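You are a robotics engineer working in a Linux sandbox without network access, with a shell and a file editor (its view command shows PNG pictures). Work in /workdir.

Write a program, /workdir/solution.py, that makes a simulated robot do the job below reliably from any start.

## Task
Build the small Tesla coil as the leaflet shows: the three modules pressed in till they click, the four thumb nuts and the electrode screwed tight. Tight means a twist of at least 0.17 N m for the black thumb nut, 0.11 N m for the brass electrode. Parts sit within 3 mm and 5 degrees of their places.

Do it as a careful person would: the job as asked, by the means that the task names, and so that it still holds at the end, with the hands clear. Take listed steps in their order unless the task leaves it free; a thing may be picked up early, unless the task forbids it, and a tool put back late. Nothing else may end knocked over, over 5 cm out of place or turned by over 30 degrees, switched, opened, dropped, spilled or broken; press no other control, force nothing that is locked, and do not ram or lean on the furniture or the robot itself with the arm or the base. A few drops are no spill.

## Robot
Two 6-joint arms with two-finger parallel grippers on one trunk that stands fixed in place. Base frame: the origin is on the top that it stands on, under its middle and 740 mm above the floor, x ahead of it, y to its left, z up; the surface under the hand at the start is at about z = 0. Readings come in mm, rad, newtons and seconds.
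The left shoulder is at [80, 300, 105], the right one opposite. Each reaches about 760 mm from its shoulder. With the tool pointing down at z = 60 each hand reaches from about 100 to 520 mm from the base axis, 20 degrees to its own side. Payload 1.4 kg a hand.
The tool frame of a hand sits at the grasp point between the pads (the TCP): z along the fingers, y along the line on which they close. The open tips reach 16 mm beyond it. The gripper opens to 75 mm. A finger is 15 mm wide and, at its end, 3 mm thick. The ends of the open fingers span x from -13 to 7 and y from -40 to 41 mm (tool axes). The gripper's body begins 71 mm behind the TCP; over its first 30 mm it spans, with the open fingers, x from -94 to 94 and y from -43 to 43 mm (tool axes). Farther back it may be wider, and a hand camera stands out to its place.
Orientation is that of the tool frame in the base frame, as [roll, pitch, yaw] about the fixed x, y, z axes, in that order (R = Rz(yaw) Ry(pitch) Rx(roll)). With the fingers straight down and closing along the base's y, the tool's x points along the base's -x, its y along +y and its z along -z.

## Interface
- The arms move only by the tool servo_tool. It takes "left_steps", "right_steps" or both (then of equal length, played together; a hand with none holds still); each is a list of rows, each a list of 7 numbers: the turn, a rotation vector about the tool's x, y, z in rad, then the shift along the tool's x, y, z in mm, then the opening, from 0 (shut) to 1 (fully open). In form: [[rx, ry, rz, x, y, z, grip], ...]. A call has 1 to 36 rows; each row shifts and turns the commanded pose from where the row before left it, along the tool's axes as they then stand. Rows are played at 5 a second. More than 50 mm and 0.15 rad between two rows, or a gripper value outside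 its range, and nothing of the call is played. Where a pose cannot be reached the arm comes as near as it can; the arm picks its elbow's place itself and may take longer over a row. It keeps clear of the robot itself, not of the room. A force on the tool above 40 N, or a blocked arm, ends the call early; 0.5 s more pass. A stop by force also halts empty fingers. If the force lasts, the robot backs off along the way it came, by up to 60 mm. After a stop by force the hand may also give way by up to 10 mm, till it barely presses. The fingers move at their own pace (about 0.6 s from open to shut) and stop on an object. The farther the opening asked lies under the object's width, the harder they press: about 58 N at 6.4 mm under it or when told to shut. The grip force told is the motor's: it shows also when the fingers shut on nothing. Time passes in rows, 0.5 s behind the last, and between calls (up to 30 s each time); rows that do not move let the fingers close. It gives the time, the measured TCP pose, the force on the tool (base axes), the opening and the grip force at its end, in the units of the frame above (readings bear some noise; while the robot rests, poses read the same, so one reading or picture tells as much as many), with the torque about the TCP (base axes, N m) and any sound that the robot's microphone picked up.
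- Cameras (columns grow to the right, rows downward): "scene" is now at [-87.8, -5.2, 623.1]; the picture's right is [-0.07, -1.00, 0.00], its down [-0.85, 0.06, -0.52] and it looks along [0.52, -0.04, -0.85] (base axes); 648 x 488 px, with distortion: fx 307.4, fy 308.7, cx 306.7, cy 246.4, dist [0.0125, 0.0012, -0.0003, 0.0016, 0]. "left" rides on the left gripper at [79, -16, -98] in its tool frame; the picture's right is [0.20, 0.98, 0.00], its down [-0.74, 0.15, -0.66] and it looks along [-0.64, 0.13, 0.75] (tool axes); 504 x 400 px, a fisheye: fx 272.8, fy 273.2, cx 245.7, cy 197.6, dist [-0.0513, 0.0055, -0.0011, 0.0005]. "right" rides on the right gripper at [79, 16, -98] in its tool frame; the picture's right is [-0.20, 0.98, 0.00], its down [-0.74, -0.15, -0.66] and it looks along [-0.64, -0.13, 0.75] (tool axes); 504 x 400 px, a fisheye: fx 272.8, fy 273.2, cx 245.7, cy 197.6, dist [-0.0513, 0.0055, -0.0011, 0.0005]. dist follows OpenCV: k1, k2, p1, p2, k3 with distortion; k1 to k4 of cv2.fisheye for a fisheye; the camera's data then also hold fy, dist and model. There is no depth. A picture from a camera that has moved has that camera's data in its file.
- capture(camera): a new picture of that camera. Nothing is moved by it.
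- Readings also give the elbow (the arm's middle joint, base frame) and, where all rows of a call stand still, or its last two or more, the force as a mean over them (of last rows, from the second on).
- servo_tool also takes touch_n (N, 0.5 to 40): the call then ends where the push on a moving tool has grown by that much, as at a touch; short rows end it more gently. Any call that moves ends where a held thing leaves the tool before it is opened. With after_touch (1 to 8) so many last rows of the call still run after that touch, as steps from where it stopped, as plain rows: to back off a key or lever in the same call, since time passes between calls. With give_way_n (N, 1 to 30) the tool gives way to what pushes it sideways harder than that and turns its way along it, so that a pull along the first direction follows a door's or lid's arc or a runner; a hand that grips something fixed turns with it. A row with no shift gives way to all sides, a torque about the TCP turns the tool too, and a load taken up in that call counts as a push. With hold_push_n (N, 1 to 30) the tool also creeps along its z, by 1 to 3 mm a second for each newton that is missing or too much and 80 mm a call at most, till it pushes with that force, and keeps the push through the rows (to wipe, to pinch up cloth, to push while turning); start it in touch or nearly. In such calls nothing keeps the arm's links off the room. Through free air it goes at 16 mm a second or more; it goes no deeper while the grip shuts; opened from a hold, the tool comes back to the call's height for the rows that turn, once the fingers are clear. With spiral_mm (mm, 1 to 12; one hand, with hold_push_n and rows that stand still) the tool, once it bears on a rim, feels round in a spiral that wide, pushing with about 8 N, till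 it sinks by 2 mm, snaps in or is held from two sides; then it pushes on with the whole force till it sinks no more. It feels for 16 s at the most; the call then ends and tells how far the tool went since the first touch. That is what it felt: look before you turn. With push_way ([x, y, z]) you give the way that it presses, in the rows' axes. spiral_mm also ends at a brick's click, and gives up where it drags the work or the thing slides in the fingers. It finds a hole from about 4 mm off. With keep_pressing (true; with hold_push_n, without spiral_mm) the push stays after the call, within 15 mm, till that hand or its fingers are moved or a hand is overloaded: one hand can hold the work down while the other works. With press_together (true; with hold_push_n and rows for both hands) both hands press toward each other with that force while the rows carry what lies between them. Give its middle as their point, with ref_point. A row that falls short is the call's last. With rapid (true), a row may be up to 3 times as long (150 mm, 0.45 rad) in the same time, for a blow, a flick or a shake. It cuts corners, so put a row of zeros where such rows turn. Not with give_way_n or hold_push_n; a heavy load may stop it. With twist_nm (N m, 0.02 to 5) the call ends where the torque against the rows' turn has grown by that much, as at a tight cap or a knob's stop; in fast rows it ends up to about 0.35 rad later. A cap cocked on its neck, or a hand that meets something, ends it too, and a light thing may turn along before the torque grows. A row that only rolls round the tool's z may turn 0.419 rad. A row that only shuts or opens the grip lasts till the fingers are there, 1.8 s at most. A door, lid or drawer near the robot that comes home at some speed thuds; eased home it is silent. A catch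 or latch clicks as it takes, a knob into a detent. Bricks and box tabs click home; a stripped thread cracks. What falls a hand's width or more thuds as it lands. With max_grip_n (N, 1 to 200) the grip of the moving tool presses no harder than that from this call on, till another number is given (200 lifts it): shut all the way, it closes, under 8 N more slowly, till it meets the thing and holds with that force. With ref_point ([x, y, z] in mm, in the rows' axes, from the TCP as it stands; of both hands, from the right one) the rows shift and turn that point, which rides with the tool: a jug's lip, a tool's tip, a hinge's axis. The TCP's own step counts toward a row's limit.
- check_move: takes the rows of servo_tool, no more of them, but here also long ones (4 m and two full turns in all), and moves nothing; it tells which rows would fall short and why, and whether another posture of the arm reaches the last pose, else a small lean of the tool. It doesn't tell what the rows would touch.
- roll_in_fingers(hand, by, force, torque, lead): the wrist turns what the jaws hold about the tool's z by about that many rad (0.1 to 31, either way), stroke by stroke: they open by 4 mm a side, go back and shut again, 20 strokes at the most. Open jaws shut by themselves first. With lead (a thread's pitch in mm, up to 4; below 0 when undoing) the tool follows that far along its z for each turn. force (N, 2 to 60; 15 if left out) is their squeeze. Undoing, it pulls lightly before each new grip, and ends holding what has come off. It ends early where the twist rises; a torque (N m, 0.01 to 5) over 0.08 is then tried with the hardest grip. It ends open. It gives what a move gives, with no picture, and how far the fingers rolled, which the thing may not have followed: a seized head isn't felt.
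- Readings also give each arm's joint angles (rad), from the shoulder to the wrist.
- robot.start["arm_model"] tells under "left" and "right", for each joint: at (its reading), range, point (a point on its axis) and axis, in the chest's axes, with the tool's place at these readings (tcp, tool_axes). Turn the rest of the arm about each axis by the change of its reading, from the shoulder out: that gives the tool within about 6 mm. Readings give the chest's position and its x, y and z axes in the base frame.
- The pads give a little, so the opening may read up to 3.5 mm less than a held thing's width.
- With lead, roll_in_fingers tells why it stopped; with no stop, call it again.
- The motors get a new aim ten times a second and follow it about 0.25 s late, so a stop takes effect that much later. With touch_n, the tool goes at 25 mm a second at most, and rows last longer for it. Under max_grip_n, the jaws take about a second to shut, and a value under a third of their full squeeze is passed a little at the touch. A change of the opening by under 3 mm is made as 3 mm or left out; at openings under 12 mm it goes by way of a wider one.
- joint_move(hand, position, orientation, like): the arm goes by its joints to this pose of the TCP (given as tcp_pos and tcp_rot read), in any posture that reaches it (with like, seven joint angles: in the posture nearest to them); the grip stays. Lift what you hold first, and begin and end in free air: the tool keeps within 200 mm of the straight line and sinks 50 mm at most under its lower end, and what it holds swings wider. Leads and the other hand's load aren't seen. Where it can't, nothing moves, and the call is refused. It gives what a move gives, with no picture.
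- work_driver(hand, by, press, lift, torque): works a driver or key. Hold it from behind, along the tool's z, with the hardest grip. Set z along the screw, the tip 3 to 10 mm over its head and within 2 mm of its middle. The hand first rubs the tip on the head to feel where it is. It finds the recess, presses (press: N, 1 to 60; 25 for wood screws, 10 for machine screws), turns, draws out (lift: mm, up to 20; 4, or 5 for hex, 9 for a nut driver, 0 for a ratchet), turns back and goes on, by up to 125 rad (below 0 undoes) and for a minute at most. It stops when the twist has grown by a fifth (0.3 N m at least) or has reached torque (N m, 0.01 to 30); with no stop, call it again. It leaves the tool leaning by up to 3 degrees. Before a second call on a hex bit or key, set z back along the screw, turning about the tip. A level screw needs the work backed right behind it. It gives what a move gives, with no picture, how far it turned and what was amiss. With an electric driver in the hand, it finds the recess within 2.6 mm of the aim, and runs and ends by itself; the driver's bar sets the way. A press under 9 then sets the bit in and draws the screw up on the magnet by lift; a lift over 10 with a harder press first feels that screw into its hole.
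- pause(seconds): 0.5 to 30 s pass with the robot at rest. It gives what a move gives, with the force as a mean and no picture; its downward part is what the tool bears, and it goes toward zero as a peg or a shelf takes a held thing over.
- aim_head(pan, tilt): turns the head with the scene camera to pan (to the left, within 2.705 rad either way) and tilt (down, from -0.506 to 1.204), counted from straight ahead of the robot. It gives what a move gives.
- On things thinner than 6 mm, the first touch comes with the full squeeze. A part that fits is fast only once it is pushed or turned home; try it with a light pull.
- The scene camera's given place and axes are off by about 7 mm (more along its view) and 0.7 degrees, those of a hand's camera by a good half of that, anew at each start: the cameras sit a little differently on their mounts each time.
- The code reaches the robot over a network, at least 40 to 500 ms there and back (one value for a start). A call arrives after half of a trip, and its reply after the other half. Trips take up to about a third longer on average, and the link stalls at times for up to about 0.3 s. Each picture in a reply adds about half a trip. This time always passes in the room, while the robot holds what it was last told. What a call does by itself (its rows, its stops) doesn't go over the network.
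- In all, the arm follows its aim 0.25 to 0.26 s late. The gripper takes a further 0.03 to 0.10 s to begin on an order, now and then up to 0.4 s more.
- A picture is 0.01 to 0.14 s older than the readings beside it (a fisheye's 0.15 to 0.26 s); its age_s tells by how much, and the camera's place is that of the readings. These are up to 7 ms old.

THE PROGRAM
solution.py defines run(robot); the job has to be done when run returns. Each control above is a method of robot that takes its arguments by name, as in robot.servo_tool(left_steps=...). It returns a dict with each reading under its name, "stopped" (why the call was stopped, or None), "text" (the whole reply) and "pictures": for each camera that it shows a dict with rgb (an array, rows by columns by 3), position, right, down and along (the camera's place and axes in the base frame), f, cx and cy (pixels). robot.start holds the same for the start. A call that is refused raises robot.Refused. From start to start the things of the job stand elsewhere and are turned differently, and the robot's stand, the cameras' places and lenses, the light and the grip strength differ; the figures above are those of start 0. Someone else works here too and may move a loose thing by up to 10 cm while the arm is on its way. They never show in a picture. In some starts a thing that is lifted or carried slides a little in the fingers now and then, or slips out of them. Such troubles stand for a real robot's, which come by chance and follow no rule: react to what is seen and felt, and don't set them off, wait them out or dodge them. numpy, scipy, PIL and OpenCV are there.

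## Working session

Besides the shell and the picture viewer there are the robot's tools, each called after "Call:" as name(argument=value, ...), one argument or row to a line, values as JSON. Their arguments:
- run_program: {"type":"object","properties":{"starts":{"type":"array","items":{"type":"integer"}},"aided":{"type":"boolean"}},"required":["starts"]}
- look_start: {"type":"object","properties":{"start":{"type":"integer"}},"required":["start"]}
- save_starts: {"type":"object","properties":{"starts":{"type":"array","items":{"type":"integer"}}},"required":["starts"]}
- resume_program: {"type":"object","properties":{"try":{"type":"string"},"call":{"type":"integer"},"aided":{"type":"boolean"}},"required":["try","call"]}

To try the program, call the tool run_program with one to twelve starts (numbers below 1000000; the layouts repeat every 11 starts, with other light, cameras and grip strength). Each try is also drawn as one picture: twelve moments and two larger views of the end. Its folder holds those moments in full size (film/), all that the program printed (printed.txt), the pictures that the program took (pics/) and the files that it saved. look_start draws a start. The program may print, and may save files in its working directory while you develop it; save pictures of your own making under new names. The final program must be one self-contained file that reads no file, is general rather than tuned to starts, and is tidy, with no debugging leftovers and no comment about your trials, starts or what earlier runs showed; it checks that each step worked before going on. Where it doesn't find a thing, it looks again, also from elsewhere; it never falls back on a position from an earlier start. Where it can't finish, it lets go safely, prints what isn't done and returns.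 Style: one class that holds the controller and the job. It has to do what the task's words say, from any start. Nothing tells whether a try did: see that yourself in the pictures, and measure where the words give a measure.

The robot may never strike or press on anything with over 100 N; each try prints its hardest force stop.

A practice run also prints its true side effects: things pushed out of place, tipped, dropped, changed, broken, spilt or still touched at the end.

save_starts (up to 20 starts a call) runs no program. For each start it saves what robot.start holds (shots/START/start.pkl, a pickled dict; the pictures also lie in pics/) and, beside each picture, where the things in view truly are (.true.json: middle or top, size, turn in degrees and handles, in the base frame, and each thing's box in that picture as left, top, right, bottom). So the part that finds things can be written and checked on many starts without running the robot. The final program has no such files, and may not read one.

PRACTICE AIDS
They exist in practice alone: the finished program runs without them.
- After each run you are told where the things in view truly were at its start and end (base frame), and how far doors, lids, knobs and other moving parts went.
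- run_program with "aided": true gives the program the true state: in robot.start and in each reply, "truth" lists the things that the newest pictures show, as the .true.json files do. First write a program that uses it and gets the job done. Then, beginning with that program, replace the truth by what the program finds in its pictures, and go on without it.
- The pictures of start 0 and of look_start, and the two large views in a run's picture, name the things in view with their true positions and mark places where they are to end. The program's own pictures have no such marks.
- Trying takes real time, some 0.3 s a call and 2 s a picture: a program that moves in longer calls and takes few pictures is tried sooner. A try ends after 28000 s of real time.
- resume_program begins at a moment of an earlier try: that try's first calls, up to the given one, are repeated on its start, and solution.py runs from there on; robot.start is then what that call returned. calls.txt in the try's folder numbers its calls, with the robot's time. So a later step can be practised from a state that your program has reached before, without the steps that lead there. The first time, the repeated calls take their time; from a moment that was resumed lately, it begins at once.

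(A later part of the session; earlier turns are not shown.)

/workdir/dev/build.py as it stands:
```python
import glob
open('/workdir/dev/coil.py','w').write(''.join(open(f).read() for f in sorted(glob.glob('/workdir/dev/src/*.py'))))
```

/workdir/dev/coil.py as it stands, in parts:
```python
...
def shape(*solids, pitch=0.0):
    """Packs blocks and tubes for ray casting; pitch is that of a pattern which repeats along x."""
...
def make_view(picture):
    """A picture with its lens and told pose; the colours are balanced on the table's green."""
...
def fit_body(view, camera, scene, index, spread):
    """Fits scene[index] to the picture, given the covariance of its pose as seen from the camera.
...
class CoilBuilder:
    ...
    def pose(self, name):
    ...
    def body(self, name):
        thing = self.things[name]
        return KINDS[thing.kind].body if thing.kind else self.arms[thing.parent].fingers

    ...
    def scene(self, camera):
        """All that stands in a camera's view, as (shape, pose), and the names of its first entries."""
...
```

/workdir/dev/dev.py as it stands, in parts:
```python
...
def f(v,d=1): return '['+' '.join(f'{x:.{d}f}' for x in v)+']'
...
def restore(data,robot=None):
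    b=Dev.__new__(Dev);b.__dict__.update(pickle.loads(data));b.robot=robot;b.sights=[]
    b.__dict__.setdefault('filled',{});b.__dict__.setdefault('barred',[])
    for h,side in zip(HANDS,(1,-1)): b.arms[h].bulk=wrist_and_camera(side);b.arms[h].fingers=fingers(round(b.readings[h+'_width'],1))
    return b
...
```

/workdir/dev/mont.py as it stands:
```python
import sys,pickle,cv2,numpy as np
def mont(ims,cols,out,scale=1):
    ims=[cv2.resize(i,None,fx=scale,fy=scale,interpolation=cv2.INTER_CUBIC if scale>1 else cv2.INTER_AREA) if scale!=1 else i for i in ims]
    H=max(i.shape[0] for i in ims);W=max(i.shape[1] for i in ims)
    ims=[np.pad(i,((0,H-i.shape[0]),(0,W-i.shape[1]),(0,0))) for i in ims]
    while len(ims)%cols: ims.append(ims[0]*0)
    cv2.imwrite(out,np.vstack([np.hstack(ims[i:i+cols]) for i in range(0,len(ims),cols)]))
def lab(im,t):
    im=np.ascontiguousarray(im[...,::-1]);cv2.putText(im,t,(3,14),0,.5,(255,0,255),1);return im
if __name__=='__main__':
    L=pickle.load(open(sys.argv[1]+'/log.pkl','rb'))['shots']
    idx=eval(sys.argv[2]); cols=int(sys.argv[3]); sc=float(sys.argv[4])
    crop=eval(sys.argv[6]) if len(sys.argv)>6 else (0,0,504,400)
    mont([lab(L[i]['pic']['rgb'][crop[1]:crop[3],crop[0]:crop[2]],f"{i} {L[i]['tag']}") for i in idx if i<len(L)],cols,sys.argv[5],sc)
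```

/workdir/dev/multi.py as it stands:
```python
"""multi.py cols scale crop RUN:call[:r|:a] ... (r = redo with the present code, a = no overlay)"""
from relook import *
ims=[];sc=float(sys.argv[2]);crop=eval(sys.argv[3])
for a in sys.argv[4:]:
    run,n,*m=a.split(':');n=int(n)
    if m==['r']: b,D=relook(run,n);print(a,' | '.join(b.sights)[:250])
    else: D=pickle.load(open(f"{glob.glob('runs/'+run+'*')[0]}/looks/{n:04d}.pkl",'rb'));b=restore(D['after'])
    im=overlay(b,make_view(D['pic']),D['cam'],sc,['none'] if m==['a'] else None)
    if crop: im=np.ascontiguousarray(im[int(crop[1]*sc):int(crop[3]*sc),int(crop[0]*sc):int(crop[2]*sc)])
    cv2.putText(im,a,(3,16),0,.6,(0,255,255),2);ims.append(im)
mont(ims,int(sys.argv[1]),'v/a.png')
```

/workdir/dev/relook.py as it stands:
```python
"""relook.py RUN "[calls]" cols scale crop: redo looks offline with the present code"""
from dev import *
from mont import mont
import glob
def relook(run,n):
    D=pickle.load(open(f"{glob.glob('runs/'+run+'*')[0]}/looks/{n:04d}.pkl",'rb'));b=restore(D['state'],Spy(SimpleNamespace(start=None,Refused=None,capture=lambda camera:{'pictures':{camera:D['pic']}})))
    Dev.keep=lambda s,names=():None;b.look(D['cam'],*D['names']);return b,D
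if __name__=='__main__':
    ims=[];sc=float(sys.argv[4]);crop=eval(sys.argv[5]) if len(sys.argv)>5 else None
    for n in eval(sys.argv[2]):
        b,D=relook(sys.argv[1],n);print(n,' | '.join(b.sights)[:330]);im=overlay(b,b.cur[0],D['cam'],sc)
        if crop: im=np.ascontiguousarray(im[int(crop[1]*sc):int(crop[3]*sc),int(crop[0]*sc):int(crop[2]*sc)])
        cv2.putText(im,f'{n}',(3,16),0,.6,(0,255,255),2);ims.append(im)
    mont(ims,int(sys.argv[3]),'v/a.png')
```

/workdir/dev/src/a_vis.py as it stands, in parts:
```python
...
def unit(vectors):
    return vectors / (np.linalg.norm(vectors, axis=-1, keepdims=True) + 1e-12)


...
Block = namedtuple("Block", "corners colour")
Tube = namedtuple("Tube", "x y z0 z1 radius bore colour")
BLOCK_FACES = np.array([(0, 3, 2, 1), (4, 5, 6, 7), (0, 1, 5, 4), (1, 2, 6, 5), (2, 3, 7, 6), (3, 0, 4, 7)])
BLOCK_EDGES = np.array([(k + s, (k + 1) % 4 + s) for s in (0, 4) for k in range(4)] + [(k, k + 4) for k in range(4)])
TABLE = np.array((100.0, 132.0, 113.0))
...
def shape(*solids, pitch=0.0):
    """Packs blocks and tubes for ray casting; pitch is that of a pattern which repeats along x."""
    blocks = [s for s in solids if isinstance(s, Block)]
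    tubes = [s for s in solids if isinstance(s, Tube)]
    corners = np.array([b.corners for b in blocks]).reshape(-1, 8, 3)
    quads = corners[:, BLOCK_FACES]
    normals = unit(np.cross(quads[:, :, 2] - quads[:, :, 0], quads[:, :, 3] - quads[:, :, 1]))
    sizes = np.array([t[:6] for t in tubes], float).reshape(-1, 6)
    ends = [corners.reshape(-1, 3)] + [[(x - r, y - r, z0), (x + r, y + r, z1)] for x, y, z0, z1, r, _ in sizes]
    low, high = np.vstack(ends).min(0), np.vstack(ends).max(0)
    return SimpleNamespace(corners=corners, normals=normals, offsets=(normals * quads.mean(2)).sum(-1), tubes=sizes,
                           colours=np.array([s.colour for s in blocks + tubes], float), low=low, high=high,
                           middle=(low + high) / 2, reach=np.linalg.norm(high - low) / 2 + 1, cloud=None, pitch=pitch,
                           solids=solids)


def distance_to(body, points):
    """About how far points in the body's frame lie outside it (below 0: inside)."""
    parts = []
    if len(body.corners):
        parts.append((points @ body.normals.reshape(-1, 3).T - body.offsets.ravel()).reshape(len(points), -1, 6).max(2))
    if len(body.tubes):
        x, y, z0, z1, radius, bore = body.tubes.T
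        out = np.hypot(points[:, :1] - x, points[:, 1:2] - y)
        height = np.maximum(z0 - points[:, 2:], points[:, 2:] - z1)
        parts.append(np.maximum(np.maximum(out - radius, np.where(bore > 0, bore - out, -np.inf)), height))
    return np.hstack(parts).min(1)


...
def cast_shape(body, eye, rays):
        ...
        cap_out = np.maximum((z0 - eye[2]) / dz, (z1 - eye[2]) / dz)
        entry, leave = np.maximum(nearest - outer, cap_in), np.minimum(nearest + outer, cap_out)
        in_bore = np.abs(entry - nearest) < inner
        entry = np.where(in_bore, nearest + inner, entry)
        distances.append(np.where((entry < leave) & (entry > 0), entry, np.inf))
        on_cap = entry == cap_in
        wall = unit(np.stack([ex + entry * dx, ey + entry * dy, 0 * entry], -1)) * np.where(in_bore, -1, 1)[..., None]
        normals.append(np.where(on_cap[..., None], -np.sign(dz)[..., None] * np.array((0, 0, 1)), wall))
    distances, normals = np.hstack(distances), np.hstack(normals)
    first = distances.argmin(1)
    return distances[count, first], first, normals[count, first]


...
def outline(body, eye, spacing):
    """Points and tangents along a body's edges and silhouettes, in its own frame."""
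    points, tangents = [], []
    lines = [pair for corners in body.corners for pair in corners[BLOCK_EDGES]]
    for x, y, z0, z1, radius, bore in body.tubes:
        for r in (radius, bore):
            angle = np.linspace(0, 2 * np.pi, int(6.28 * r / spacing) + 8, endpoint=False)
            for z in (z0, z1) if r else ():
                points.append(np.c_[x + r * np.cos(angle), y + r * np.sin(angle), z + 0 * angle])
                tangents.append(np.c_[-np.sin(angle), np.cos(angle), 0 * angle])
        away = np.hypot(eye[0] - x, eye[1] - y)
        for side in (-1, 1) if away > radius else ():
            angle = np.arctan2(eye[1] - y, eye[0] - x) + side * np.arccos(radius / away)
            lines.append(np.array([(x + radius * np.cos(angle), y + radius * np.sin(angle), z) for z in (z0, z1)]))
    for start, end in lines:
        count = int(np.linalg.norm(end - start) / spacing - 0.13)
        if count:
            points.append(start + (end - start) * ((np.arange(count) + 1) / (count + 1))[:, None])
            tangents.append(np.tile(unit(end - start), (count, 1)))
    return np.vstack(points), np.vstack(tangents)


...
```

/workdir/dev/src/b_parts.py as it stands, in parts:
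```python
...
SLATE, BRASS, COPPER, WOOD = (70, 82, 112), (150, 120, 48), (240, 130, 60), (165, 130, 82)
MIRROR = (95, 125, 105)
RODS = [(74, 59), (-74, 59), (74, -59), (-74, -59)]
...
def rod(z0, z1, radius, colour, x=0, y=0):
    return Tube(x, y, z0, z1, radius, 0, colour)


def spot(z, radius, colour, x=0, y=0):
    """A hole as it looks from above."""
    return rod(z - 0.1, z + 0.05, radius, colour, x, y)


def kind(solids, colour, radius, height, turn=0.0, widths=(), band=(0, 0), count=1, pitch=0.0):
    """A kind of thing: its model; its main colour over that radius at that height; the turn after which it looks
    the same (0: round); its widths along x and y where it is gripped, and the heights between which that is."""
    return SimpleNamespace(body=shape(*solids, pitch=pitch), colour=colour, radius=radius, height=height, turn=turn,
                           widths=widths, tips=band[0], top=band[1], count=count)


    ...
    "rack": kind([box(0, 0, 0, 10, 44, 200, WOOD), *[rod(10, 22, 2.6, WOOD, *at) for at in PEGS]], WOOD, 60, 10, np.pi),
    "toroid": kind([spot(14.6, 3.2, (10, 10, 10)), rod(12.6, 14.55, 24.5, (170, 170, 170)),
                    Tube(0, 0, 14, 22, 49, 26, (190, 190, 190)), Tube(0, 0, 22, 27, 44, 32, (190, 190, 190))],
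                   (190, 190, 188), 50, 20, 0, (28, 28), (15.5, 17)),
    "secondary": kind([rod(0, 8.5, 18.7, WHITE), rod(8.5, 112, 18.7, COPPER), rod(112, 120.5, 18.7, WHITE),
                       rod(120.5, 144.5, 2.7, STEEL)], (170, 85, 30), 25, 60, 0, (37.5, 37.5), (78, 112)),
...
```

```bash
cd /workdir; cut -c1-270 runs/020_start1/log.txt | grep -v -E "^#\S+ t\S+ (LOOK scene|missing)" | head -64
```

```text
#189 t388 PLAN collar ('right', '2.8', 'lean', 30, 'w', 22, '[-61 -26 136 46 18 40]', '[28 -26 92 82 -11 -15]') 0.5s
#190 t394 servo r 26  d [-116.3 -322.1 -201.6][-7.0 -8.5 -135.4] miss [-1.6 1.7 1.4] F [1 -2 1] M [0.09 -0.02 0.03] w 44.0 g 0.1 
#191 t394 LOOK right rig m0.87 n155 s0.3 [-0.0 -0.0 0.0][0.0 0.0 -0.0] | col m0.72 n143 s1.1 [-3.1 -1.9 0.1][-0.1 0.1 -0.0]
#192 t396 servo r 2 {'touch_n': 15} d [-2.3 -4.7 -14.7][-0.6 -0.3 -0.5] miss [-0.5 -1.1 0.6] F [1 0 2] M [0.03 0.04 -0.02] w 44.0 g 0.1 
#193 t396 LOOK right rig m0.87 n155 s0.2 [-0.0 0.0 0.0][0.0 0.0 -0.0] | col m0.67 n144 s0.6 [-0.4 0.2 0.1][-0.1 0.0 -0.0]
#194 t398 servo r 2 {'touch_n': 15} d [-0.5 1.3 -18.5][-0.0 -0.1 0.5] miss [-0.8 -0.1 0.7] F [1 2 9] M [0.16 0.22 -0.12] w 44.0 g 0.1 
#195 t398 LOOK right rig m0.84 n155 s0.2 [-0.0 -0.0 0.0][0.0 0.0 -0.0] | col m0.58 n143 s0.6 [0.3 0.2 0.2][-0.1 0.1 -0.0]
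#196 t400 servo r 1 {'max_grip_n': 200} d [-2.5 1.0 -0.9][0.1 1.0 -0.1] miss [-2.5 1.0 -0.9] F [-1 1 8] M [0.16 0.05 0.00] w 20.8 g 51.5 
#197 t401 servo r 2  d [1.6 -1.5 30.2][-0.3 -0.8 -0.1] miss [2.0 -1.4 -2.5] F [1 0 -2] M [-0.08 0.02 0.01] w 20.8 g 51.6 
#198 t410 servo r 36  d [149.2 279.9 220.7][-11.0 -10.7 134.7] miss [-1.9 -0.2 2.4] F [-0 0 -3] M [0.02 -0.07 -0.03] w 20.8 g 52.2 
#199 t412 servo r 6  d [-36.1 41.1 -4.8][-5.2 6.3 15.7] miss [-0.4 -0.1 2.4] F [-1 0 -1] M [0.03 -0.09 0.01] w 20.8 g 51.7 
#200 t412 LOOK right sec m0.51 n153 s0.7 [-0.5 0.2 -0.4][0.0 0.0 0.0] | col m0.67 n115 s0.8 [0.3 -0.4 -0.3][0.4 -0.4 0.0] | dec m0.84 n82 s0.4 [-0.0 -0.1 -0.1][-0.0 0.0 0.0] | bas m0.73 n15 s0.4 [-0.1 -0.1 0.0] | pri m0.57 n31 s0.1 [-0.0 -0.0 0.1] | rac m0.69 n90 s0.8 [
#201 t413 servo r 2  d [-0.8 0.8 -21.0][-1.1 1.9 -0.8] miss [-2.4 -0.3 -1.8] F [1 -0 0] M [0.04 0.04 0.05] w 20.8 g 51.8 
#202 t414 servo r 1  d [2.2 -0.2 0.8][0.4 -0.4 -0.1] miss [-0.2 -0.6 -1.0] F [-1 1 -2] M [-0.03 0.02 -0.02] w 20.8 g 52.4 
#203 t414 LOOK right sec m0.45 n148 s0.3 [0.1 -0.1 -0.0][0.0 0.0 0.0] | col m0.60 n113 s0.3 [0.1 -0.0 -0.0][0.1 -0.1 -0.0] | dec m0.78 n105 s0.7 [0.1 0.2 0.1][0.0 0.0 -0.1] | bas m0.72 n28 s0.6 [-0.0 -0.2 0.0] | pri m0.59 n70 s0.2 [-0.0 0.0 0.1] | rac m0.68 n93 s0.2 [0.
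#204 t416 servo r 1  d [0.9 0.2 -3.0][-0.0 -0.3 0.3] miss [0.6 -0.3 0.9] F [2 1 2] M [-0.05 0.04 -0.04] w 20.8 g 52.1 
#205 t416 LOOK right sec m0.44 n146 s0.3 [0.1 -0.0 0.0][-0.0 0.0 0.0] | col m0.60 n116 s0.2 [0.0 -0.0 -0.0][0.0 -0.1 -0.0] | dec m0.76 n108 s0.7 [0.2 0.1 0.1][0.0 -0.0 0.0] | bas m0.73 n27 s0.5 [-0.0 -0.1 0.0] | pri m0.62 n70 s0.2 [0.0 -0.0 0.1] | rac m0.67 n93 s0.2 [0.
#206 t420 servo r 14 {'hold_push_n': 4} d [1.1 1.6 -26.7][-0.0 -0.0 0.2] miss [1.1 1.6 -26.7] F [1 1 2] M [-0.03 0.08 -0.01] w 20.8 g 51.8 
#206 t420 LOWER collar [0.4 -0.5 27.8] -> [2.1 0.1 0.8] tilt [0.0 -0.2 -0.0] True
#207 t421 servo r 1  d [0.2 0.8 -0.4][0.0 -0.1 0.1] miss [0.2 0.8 -0.4] F [-1 -1 -3] M [0.02 -0.01 0.05] w 35.6 g 0.0 
#208 t422 servo r 2  d [1.3 0.1 32.4][0.2 -0.3 0.1] miss [1.2 0.5 0.2] F [-1 -2 -3] M [0.07 -0.05 0.04] w 35.6 g 0.1 
#209 t422 LOOK right rig m0.84 n139 s0.6 [-0.1 0.0 -0.0][-0.0 0.0 -0.0] | col m0.53 n106 s0.7 [0.4 0.0 0.8][-0.0 0.0 -0.0] | dec m0.80 n86 s1.1 [-0.3 0.4 -0.0][0.1 0.0 0.1] | bas m0.73 n24 s0.3 [-0.1 -0.1 0.0] | sec m0.45 n133 s1.6 [-0.3 0.2 0.0] | pri m0.61 n47 s0.5 [-
#209 t422 ===== fill 14 collar True [0.1 -0.4 0.8] [([253.0, -180.0, 199.0], 44.0, {'tilt': 0, 'foot_top_z': [193.0, 205.0]})]
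#209 t422 PLAN toroid ('right', '2.4', 'lean', 30, 'w', 28, '[-12 13 99 35 -8 -10]', '[24 -26 89 86 2 8]') 0.8s
#210 t427 servo r 15  d [205.1 -192.8 -174.9][0.3 0.1 -46.0] miss [-2.2 -0.9 1.6] F [0 0 3] M [-0.02 0.08 -0.04] w 49.6 g 0.1 
#211 t427 LOOK right rig m0.87 n142 s0.3 [-0.0 -0.0 -0.0][-0.0 0.0 -0.0] | tor m0.38 n276 s3.2 [-4.5 -1.6 -1.7][-0.1 0.1 0.0]
#212 t429 servo r 2 {'touch_n': 15} d [-2.7 -1.2 -17.7][-0.2 0.2 0.0] miss [-0.5 -0.3 -0.3] F [0 0 1] M [0.04 0.07 0.00] w 49.6 g 0.0 
#213 t429 LOOK right rig m0.86 n140 s0.4 [-0.0 0.0 -0.0][-0.0 0.0 -0.0] | tor m0.34 n284 s1.1 [-0.0 -0.4 -0.4][-0.0 0.0 0.0]
#214 t431 servo r 2 {'touch_n': 15} d [0.8 -0.4 -19.7][0.1 -0.3 0.9] miss [0.1 -0.4 -0.3] F [0 0 2] M [0.02 0.08 -0.04] w 49.6 g 0.1 
#215 t431 LOOK right rig m0.86 n140 s0.5 [-0.0 0.0 -0.0][-0.0 -0.0 -0.0] | tor m0.33 n286 s1.4 [0.6 0.1 -0.5][-0.0 0.0 -0.0]
#216 t432 servo r 1 {'max_grip_n': 200} d [5.4 0.0 3.5][0.1 -1.4 0.2] miss [5.4 0.0 3.5] F [-2 0 3] M [-0.05 0.02 -0.03] w 23.2 g 52.1 
#217 t433 Setback: the toroid slipped out of the fingers.
#218 t434 servo r 1  d [0.0 0.5 -0.4][0.1 0.0 0.2] miss [0.0 0.5 -0.4] F [-0 -0 0] M [0.00 0.01 0.00] w 13.9 g 0.1 
#219 t436 servo r 2  d [-0.1 0.0 24.1][-0.0 0.1 -0.1] miss [0.2 0.2 -1.0] F [1 -0 -2] M [0.00 -0.06 0.01] w 13.9 g 0.1 
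#220 t440 servo r 18  d [-166.8 67.3 340.1][-0.7 -47.0 1.1] miss [0.8 0.5 2.1] F [-0 -0 -3] M [-0.01 -0.05 0.04] w 13.9 g 0.0 
#221 t440 PLAN toroid ('right', '2.4', 'lean', 30, 'w', 28, '[-12 11 102 34 -8 -10]', '[24 -26 89 86 2 8]') 0.8s
#222 t446 servo r 20  d [157.1 -66.3 -360.5][1.1 47.2 -2.2] miss [-3.7 0.5 -0.2] F [0 0 2] M [0.02 0.06 0.02] w 49.9 g 0.0 
#223 t446 LOOK right rig m0.87 n141 s0.3 [-0.0 0.0 -0.0][-0.0 -0.0 -0.0] | tor m0.38 n273 s2.9 [-4.3 -1.8 -1.4][-0.1 0.1 0.0]
#224 t448 servo r 2 {'touch_n': 15} d [-0.5 -2.2 -16.3][-0.3 -0.2 0.2] miss [-0.2 -0.0 -1.1] F [2 1 1] M [-0.02 0.01 -0.04] w 49.9 g 0.2 
#225 t448 LOOK right rig m0.86 n142 s0.3 [-0.0 0.0 -0.0][-0.0 -0.0 -0.0] | tor m0.35 n283 s0.6 [0.4 0.2 -0.2][-0.0 -0.0 -0.0]
#226 t450 servo r 2 {'touch_n': 15} d [1.5 0.2 -18.3][0.0 -0.0 0.1] miss [0.8 -0.3 0.2] F [-0 -0 1] M [0.00 0.08 0.00] w 49.9 g 0.1 
#227 t450 LOOK right rig m0.86 n141 s0.4 [-0.0 0.0 -0.0][-0.0 -0.0 -0.0] | tor m0.35 n290 s1.2 [0.7 0.4 -0.3][-0.0 0.0 -0.0]
#228 t452 servo r 1 {'max_grip_n': 200} d [0.6 0.6 -0.2][0.0 0.0 0.0] miss [0.6 0.6 -0.2] F [-4 1 1] M [-0.01 0.02 -0.04] w 24.8 g 51.9 
#229 t453 servo r 2  d [-1.4 -0.9 30.2][0.1 0.4 0.0] miss [-1.1 -0.6 -3.5] F [-1 1 -4] M [-0.05 -0.04 -0.05] w 24.8 g 51.8 
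#230 t457 servo r 15  d [-190.5 157.0 194.8][0.3 0.9 16.0] miss [-0.4 1.6 0.1] F [2 0 1] M [0.06 -0.04 0.06] w 24.5 g 51.8 
#231 t457 LOOK right sec m0.52 n112 s1.7 [-1.5 -0.8 -0.6][-0.0 -0.0 0.0] | tor!NO m0.24 n283 s0.9 [0.3 -0.3 -0.7][-0.0 0.2 -0.0] | dec m0.72 n75 s1.7 [0.7 0.2 0.2][0.0 -0.1 0.2] | bas m0.64 n28 s0.8 [0.1 -0.1 -0.0] | pri m0.61 n22 s0.2 [0.0 -0.0 0.0] | col!NO m0.14 n44 
#232 t458 servo r 1  d [-2.7 -4.2 -14.6][-0.1 0.6 -0.8] miss [-1.8 -2.1 -0.7] F [-1 0 -2] M [-0.05 0.01 0.05] w 24.5 g 51.7 
#233 t459 servo r 1  d [2.0 1.8 0.8][0.4 -0.4 0.3] miss [0.1 -0.3 -0.0] F [-1 -1 -2] M [-0.05 -0.03 -0.02] w 24.5 g 51.9 
#234 t459 LOOK right sec m0.52 n107 s1.2 [-0.4 0.2 -0.3][0.0 -0.0 -0.0] | tor!NO m0.22 n284 s1.3 [0.2 -0.7 -0.6][-0.2 0.5 -0.0] | dec m0.69 n85 s1.9 [0.5 0.4 0.1][0.1 -0.1 0.1] | bas m0.60 n28 s0.7 [0.1 -0.1 -0.0] | pri m0.64 n38 s0.5 [0.0 0.1 0.0] | rac m0.68 n84 s0.6 
#235 t461 servo r 1  d [-0.8 0.2 -5.2][-0.2 0.3 0.1] miss [-0.5 -0.4 0.0] F [2 1 1] M [-0.04 0.04 0.02] w 24.5 g 52.0 
#236 t461 LOOK right sec m0.47 n107 s0.9 [-0.1 0.1 -0.2][-0.0 -0.0 -0.0] | tor m0.26 n277 s1.5 [0.4 -0.9 -0.6][-0.2 0.5 -0.0] | dec m0.70 n93 s1.3 [0.2 0.2 0.2][0.0 -0.0 0.1] | bas m0.63 n29 s0.6 [0.1 -0.1 0.0] | pri m0.65 n49 s0.4 [0.1 0.1 0.1] | rac m0.66 n88 s0.5 [-0
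#237 t462 servo r 1  d [0.0 1.5 0.6][0.6 -0.7 0.2] miss [0.2 0.1 0.2] F [2 1 2] M [-0.02 0.08 -0.03] w 24.5 g 52.0 
#238 t465 servo r 10 {'hold_push_n': 4} d [5.4 4.1 -2.3][1.1 -1.7 -0.0] miss [5.4 4.1 -2.3] F [1 -1 6] M [0.07 0.10 0.03] w 24.2 g 49.4 
#239 t474 Setback: the toroid slipped out of the fingers.
#240 t476 servo r 1  d [-0.2 0.0 0.8][-0.1 -0.1 -0.1] miss [-0.2 0.0 0.8] F [-2 -0 -2] M [0.01 -0.05 -0.02] w 13.9 g 0.0 
#241 t477 servo r 2  d [-0.7 -0.3 23.1][-0.1 0.2 -0.1] miss [-0.7 -0.1 -1.7] F [-2 0 -3] M [-0.01 -0.04 -0.01] w 13.9 g 0.0 
#242 t480 servo r 13  d [31.8 -92.6 174.5][3.2 -43.9 -13.7] miss [-0.5 0.0 -0.5] F [-0 0 -1] M [0.03 0.10 0.03] w 13.9 g 0.1 
#243 t480 PLAN toroid ('right', '2.5', 'lean', 30, 'w', 28, '[-6 4 110 34 -12 -17]', '[24 -27 89 86 2 8]') 0.8s
#244 t486 servo r 19  d [134.6 -15.2 -354.0][-6.1 45.1 12.0] miss [3.6 -2.0 3.9] F [0 0 2] M [-0.01 0.05 -0.04] w 49.9 g 0.1 
#245 t486 LOOK right rig m0.77 n142 s0.3 [-0.0 0.0 -0.0][-0.0 -0.0 -0.0] | tor!NO m0.02 n275 s1.0 [1.7 2.6 0.2][0.0 -0.0 -0.0] | dec m0.81 n16 s0.5 [-0.2 -0.2 -0.2][-0.0 -0.0 0.0]
#245 t486 Setback: the toroid is not where it was.
#246 t488 servo r 2  d [0.0 1.0 23.1][-0.1 -0.1 0.1] miss [0.2 1.2 -2.0] F [1 0 -1] M [-0.02 -0.07 0.02] w 49.9 g 0.1 
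#247 t492 servo r 17  d [-133.9 14.5 334.6][6.2 -45.9 -11.8] miss [0.3 0.4 3.0] F [1 -2 0] M [-0.03 0.05 0.07] w 49.9 g 0.1 
#248 t492 PLAN toroid ('right', '2.5', 'lean', 30, 'w', 28, '[-6 5 110 34 -12 -17]', '[24 -27 89 86 2 8]') 0.9s
```

View /workdir/runs/020_start1/film.png

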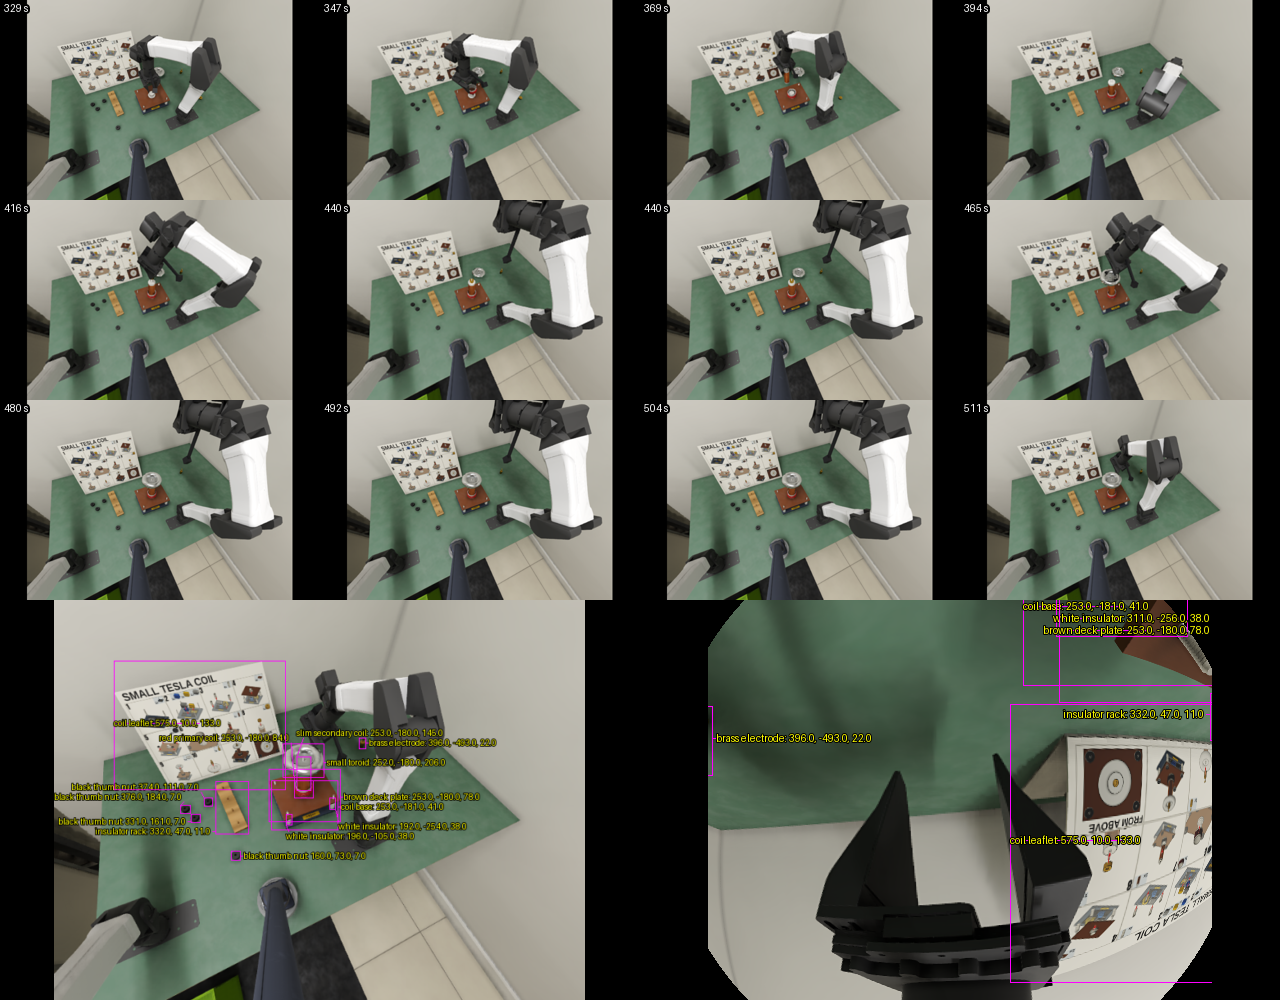

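```bash
cd /workdir; python3 dev/multi.py 3 2.2 "(110,40,400,300)" 020:211:a 020:215:a 020:236:a 020:211 020:215 020:236
```

```text
(no output)
```

View /workdir/v/a.png

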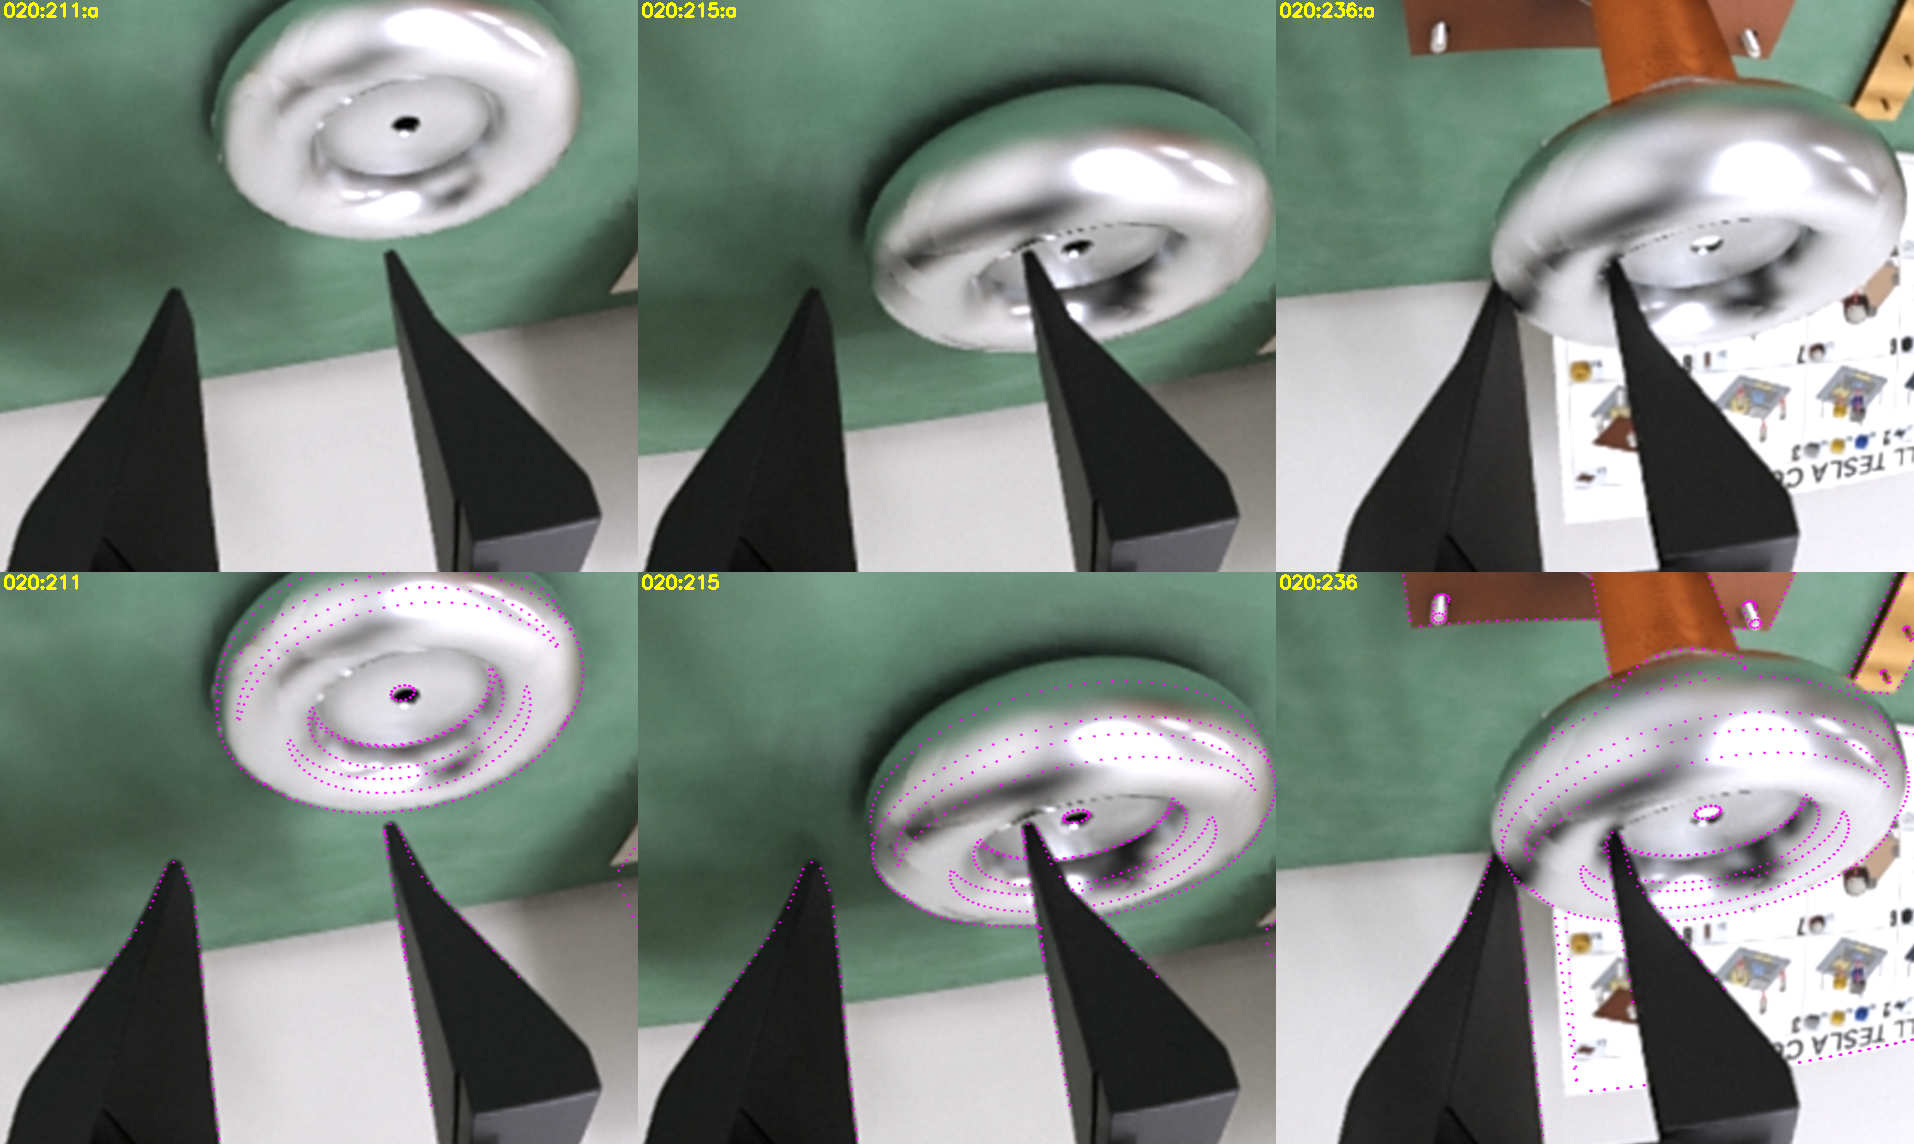

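```bash
cd /workdir; python3 - <<'E'
import json,glob
T=json.load(open(glob.glob('shots/0/pics/*scene.true.json')[0]))
for t in (T if isinstance(T,list) else T['things']): print({k:v for k,v in t.items() if k in('name','size')},end='; ')
p='dev/src/a_vis.py';s=open(p).read()
s=s.replace('''Tube = namedtuple("Tube", "x y z0 z1 radius bore colour")
''','''Tube = namedtuple("Tube", "x y z0 z1 radius bore colour")
Ring = namedtuple("Ring", Tube._fields)  # the torus that fills such a tube
''')
s=s.replace('''    tubes = [s for s in solids if isinstance(s, Tube)]
''','''    tubes, rings = ([s for s in solids if isinstance(s, sort)] for sort in (Tube, Ring))
''').replace('''    sizes = np.array([t[:6] for t in tubes], float).reshape(-1, 6)
''','''    sizes = np.array([t[:6] for t in tubes + rings], float).reshape(-1, 6)
''').replace('''offsets=(normals * quads.mean(2)).sum(-1), tubes=sizes,
                           colours=np.array([s.colour for s in blocks + tubes], float),''','''offsets=(normals * quads.mean(2)).sum(-1), rounds=sizes,
                           tubes=sizes[:len(tubes)], rings=sizes[len(tubes):],
                           colours=np.array([s.colour for s in blocks + tubes + rings], float),''')
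s=s.replace('''    if len(body.tubes):
        x, y, z0, z1, radius, bore = body.tubes.T
        out = np.hypot''','''    if len(body.rounds):
        x, y, z0, z1, radius, bore = body.rounds.T
        out = np.hypot''')
s=s.replace('''    distances, normals = np.hstack(distances), np.hstack(normals)
''','''    for x, y, z0, z1, radius, bore in body.rings:
        start = eye - (x, y, (z0 + z1) / 2)
        far = np.full((len(rays), 1), max(np.linalg.norm(start) - radius, 0))
        for _ in range(30):
            points = start + far * rays
            out = points - (radius + bore) / 2 * unit(points * (1, 1, 0))
            left = np.linalg.norm(out, axis=1, keepdims=True) - (z1 - z0) / 2 + 0.1
            far = np.minimum(far + left, 1e4)
        distances.append(np.where(left < 0.05, far, np.inf))
        normals.append(unit(out)[:, None])
    distances, normals = np.hstack(distances), np.hstack(normals)
''')
s=s.replace('''    for start, end in lines:
''','''    for (x, y, z0, z1, radius, bore), side in product(body.rings, (-1, 1)):
        angle = np.linspace(0, 2 * np.pi, int(6.28 * radius / spacing), endpoint=False)
        outward, thick = np.c_[np.cos(angle), np.sin(angle), 0 * angle], (z1 - z0) / 2
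        core = (x, y, z0 + thick) + (radius - thick) * outward
        out, up = ((eye - core) * outward).sum(1), eye[2] - core[:, 2]
        graze = (np.arctan2(up, out) + side * np.arccos(thick / np.maximum(np.hypot(out, up), thick)))[:, None]
        points.append(core + thick * (np.cos(graze) * outward + np.sin(graze) * (0, 0, 1)))
        tangents.append(unit(np.gradient(points[-1], axis=0)))
    for start, end in lines:
''')
open(p,'w').write(s)
p='dev/src/b_parts.py';s=open(p).read()
a=s.index('    "toroid": kind(');b=s.index('    "secondary": kind(')
s=s[:a]+'''    "toroid": kind([Ring(0, 0, 0.3, 27.7, 51.7, 24.3, CHROME), rod(13, 15, 24.5, CHROME), spot(15, 3.2, (10, 10, 10))],
                   (190, 190, 188), 50, 20, 0, (28, 28), (5, 15)),
'''+s[b:]
s=s.replace('MIRROR = (95, 125, 105)','MIRROR, CHROME = (95, 125, 105), (205, 205, 205)')
open(p,'w').write(s)
E
python3 dev/build.py;python3 dev/multi.py 3 2.2 "(110,40,400,300)" 020:211:r 020:215:r 020:227:r 020:231:r 020:234:r 020:236:r
```

```text
{'name': 'coil base', 'size': [180.0, 150.0, 81.0]}; {'name': 'white insulator', 'size': [18.0, 18.0, 48.0]}; {'name': 'white insulator', 'size': [18.0, 18.0, 48.0]}; {'name': 'white insulator', 'size': [18.0, 18.0, 48.0]}; {'name': 'white insulator', 'size': [18.0, 18.0, 48.0]}; {'name': 'brown deck plate', 'size': [180.0, 150.0, 31.0]}; {'name': 'red primary coil', 'size': [57.0, 57.0, 34.0]}; {'name': 'slim secondary coil', 'size': [38.0, 38.0, 144.0]}; {'name': 'brass collar', 'size': [22.0, 22.0, 12.0]}; {'name': 'small toroid', 'size': [104.0, 104.0, 28.0]}; {'name': 'finned bridge module', 'size': [46.0, 30.0, 34.0]}; {'name': 'yellow tank capacitor', 'size': [40.0, 22.0, 34.0]}; {'name': 'blue driver module', 'size': [30.0, 20.0, 26.0]}; {'name': 'black thumb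 nut', 'size': [25.0, 25.0, 13.0]}; {'name': 'black thumb nut', 'size': [25.0, 25.0, 13.0]}; {'name': 'black thumb nut', 'size': [25.0, 25.0, 13.0]}; 020:211:r rig m0.87 n141 s0.3 [-0.0 0.0 -0.0][-0.0 0.0 -0.0] | tor m0.44 n142 s2.5 [-5.8 -1.8 -0.9][-0.0 0.0 0.0]
020:215:r rig m0.86 n141 s0.5 [-0.0 0.0 -0.0][-0.0 -0.0 -0.0] | tor m0.39 n160 s1.2 [0.3 -0.3 -0.4][-0.1 -0.0 -0.0]
020:227:r rig m0.86 n141 s0.4 [-0.0 0.0 -0.0][-0.0 -0.0 -0.0] | tor m0.42 n161 s0.8 [0.1 0.1 -0.3][-0.0 0.0 -0.0]
020:231:r sec m0.57 n102 s1.7 [-1.5 -0.8 -0.6][-0.0 -0.0 0.0] | tor!NO m0.24 n158 s1.2 [0.6 -0.4 0.0][-0.4 1.1 -0.0] | dec m0.72 n75 s1.7 [0.7 0.2 0.2][0.0 -0.1 0.2] | bas m0.64 n28 s0.8 [0.1 -0.1 -0.0] | pri m0.61 n22 s0.2 [0.0 -0.0 0.0] | rac m0.69 n78 s0.6 
020:234:r sec m0.61 n81 s1.2 [-0.4 0.2 -0.3][0.0 -0.0 -0.0] | tor m0.29 n145 s2.6 [2.2 -0.9 -0.8][-0.2 0.4 -0.0] | dec m0.69 n85 s1.9 [0.5 0.5 0.1][0.1 -0.1 0.1] | bas m0.60 n28 s0.7 [0.1 -0.1 -0.0] | pri m0.64 n38 s0.5 [0.1 0.1 0.0] | rac m0.68 n82 s0.6 [-0.2
020:236:r sec m0.45 n54 s0.5 [0.0 0.2 -0.0][-0.0 -0.0 -0.0] | tor m0.36 n153 s2.4 [1.7 -1.0 -0.9][-0.1 -0.2 -0.0] | dec m0.69 n93 s1.0 [0.2 0.2 0.2][0.0 -0.0 0.0] | bas m0.63 n29 s0.6 [0.1 -0.1 0.0] | pri m0.66 n50 s0.5 [0.1 0.1 0.1] | rac m0.68 n82 s0.4 [-0.1
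```

View /workdir/v/a.png

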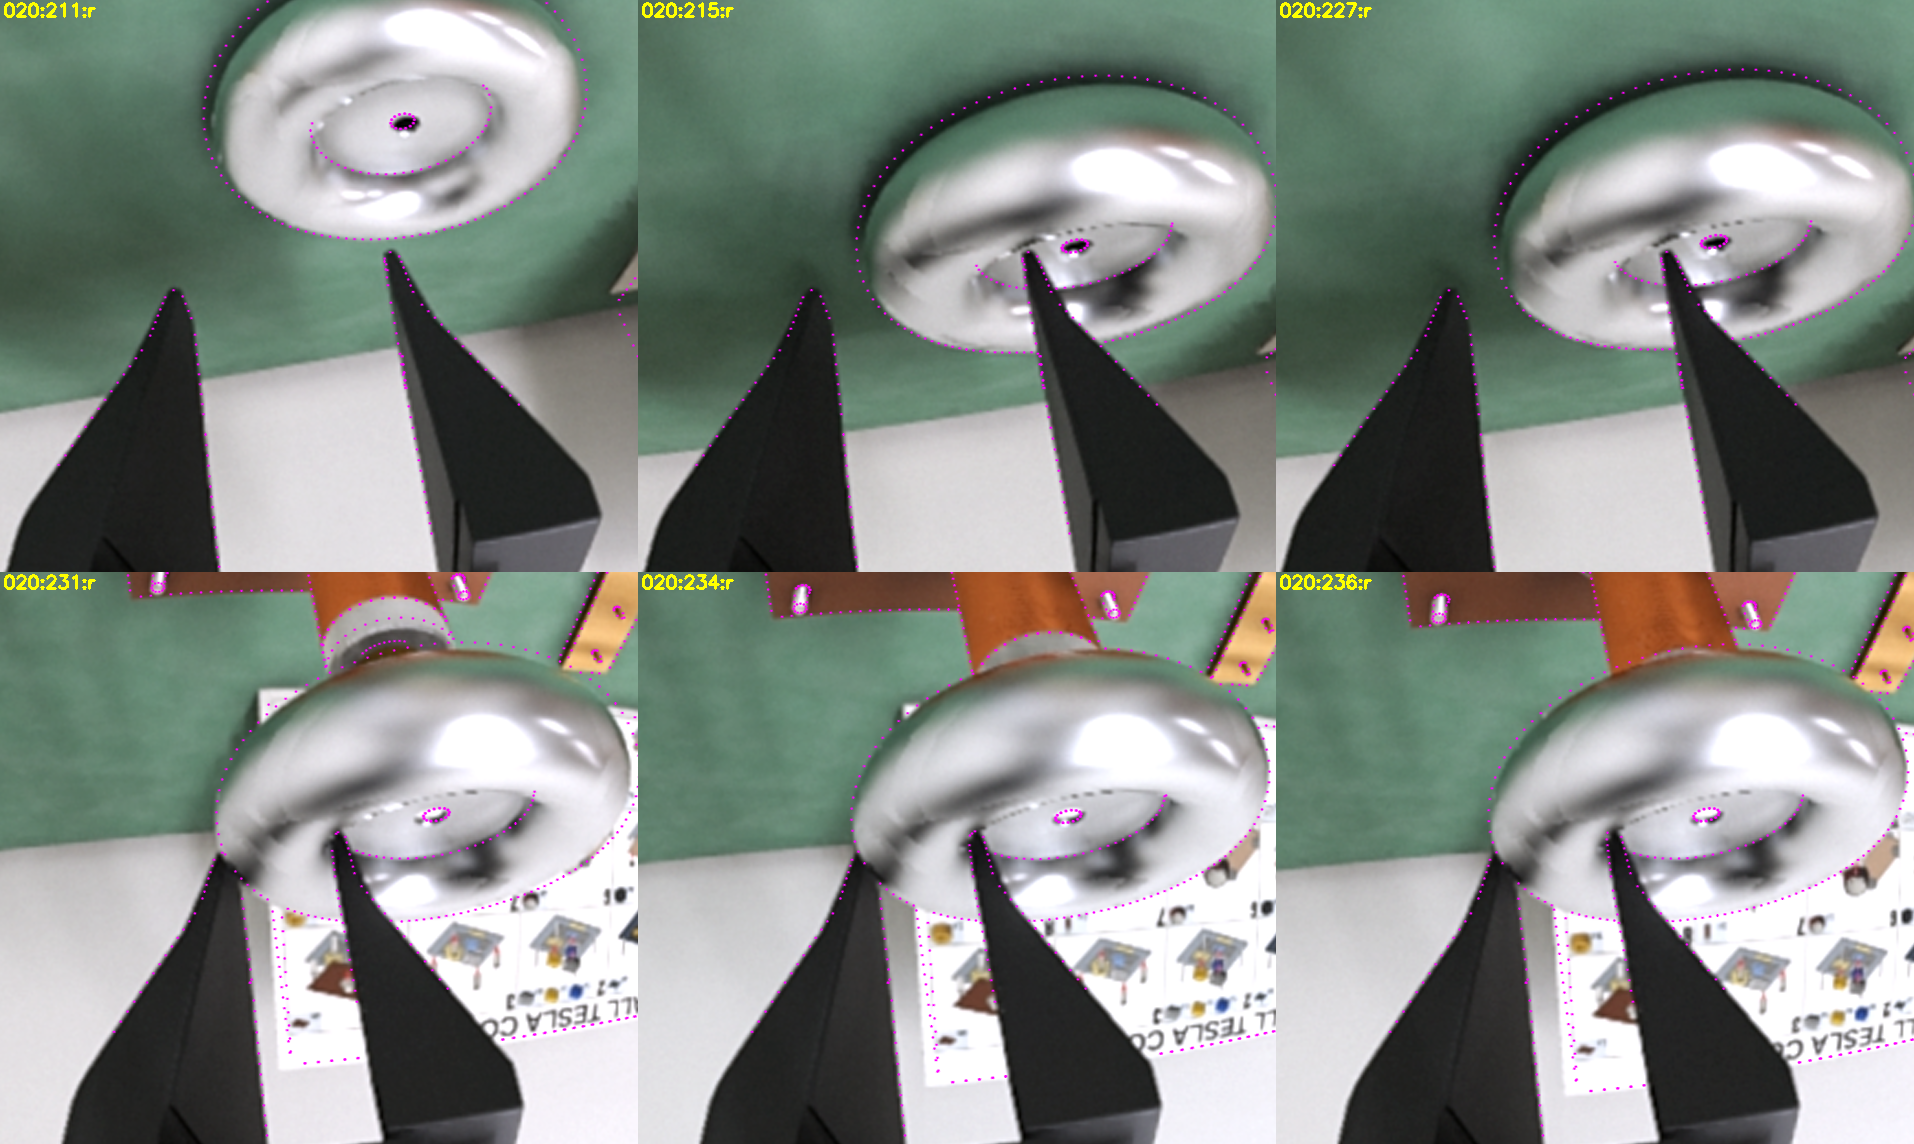

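```bash
cd /workdir; cat > dev/ttor.py <<'E'
from relook import *
import itertools
for R,r,zc,pl in [(38,13.7,14,15),(37,13.7,14,15),(36,14,14,15),(37,13,14,15),(38,12.5,14,15),(38,12,14,15),(37,13,14.5,15.5),(36,13.7,14,15),(36.5,13.7,14,15),(36.5,13.7,14,16)]:
    KINDS['toroid'].body=shape(Ring(0,0,zc-r,zc+r,R+r,R-r,CHROME),rod(13,pl,R-r+.2,CHROME),spot(pl,3.2,(10,10,10)))
    o=[]
    for n in (211,213,215,223,227,231,234,236):
        D=pickle.load(open(f'runs/020_start1/looks/{n:04d}.pkl','rb'));b=restore(D['after']);v=make_view(D['pic'])
        sc,nn=b.scene('right');i=nn.index('toroid')
        t=fit_body(v,b.pose('right camera'),sc,i,np.diag(np.square([2,2,2,.01,.01,0])))
        o.append(t.match)
    print(R,r,zc,pl,f(o,2),f'{np.mean(o):.3f}')
E
python3 dev/ttor.py
```

```text
38 13.7 14 15 [0.53 0.49 0.47 0.53 0.48 0.29 0.29 0.34] 0.428
37 13.7 14 15 [0.56 0.51 0.47 0.54 0.49 0.28 0.29 0.35] 0.435
36 14 14 15 [0.55 0.50 0.46 0.54 0.46 0.28 0.27 0.32] 0.423
37 13 14 15 [0.53 0.50 0.48 0.53 0.48 0.27 0.28 0.33] 0.424
38 12.5 14 15 [0.49 0.45 0.45 0.49 0.45 0.23 0.26 0.29] 0.390
38 12 14 15 [0.48 0.45 0.43 0.48 0.43 0.20 0.25 0.29] 0.375
37 13 14.5 15.5 [0.53 0.50 0.48 0.53 0.48 0.28 0.28 0.33] 0.425
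36 13.7 14 15 [0.56 0.50 0.45 0.54 0.48 0.28 0.28 0.35] 0.430
36.5 13.7 14 15 [0.56 0.51 0.46 0.54 0.49 0.28 0.28 0.34] 0.432
36.5 13.7 14 16 [0.54 0.49 0.47 0.53 0.47 0.27 0.30 0.34] 0.426
```

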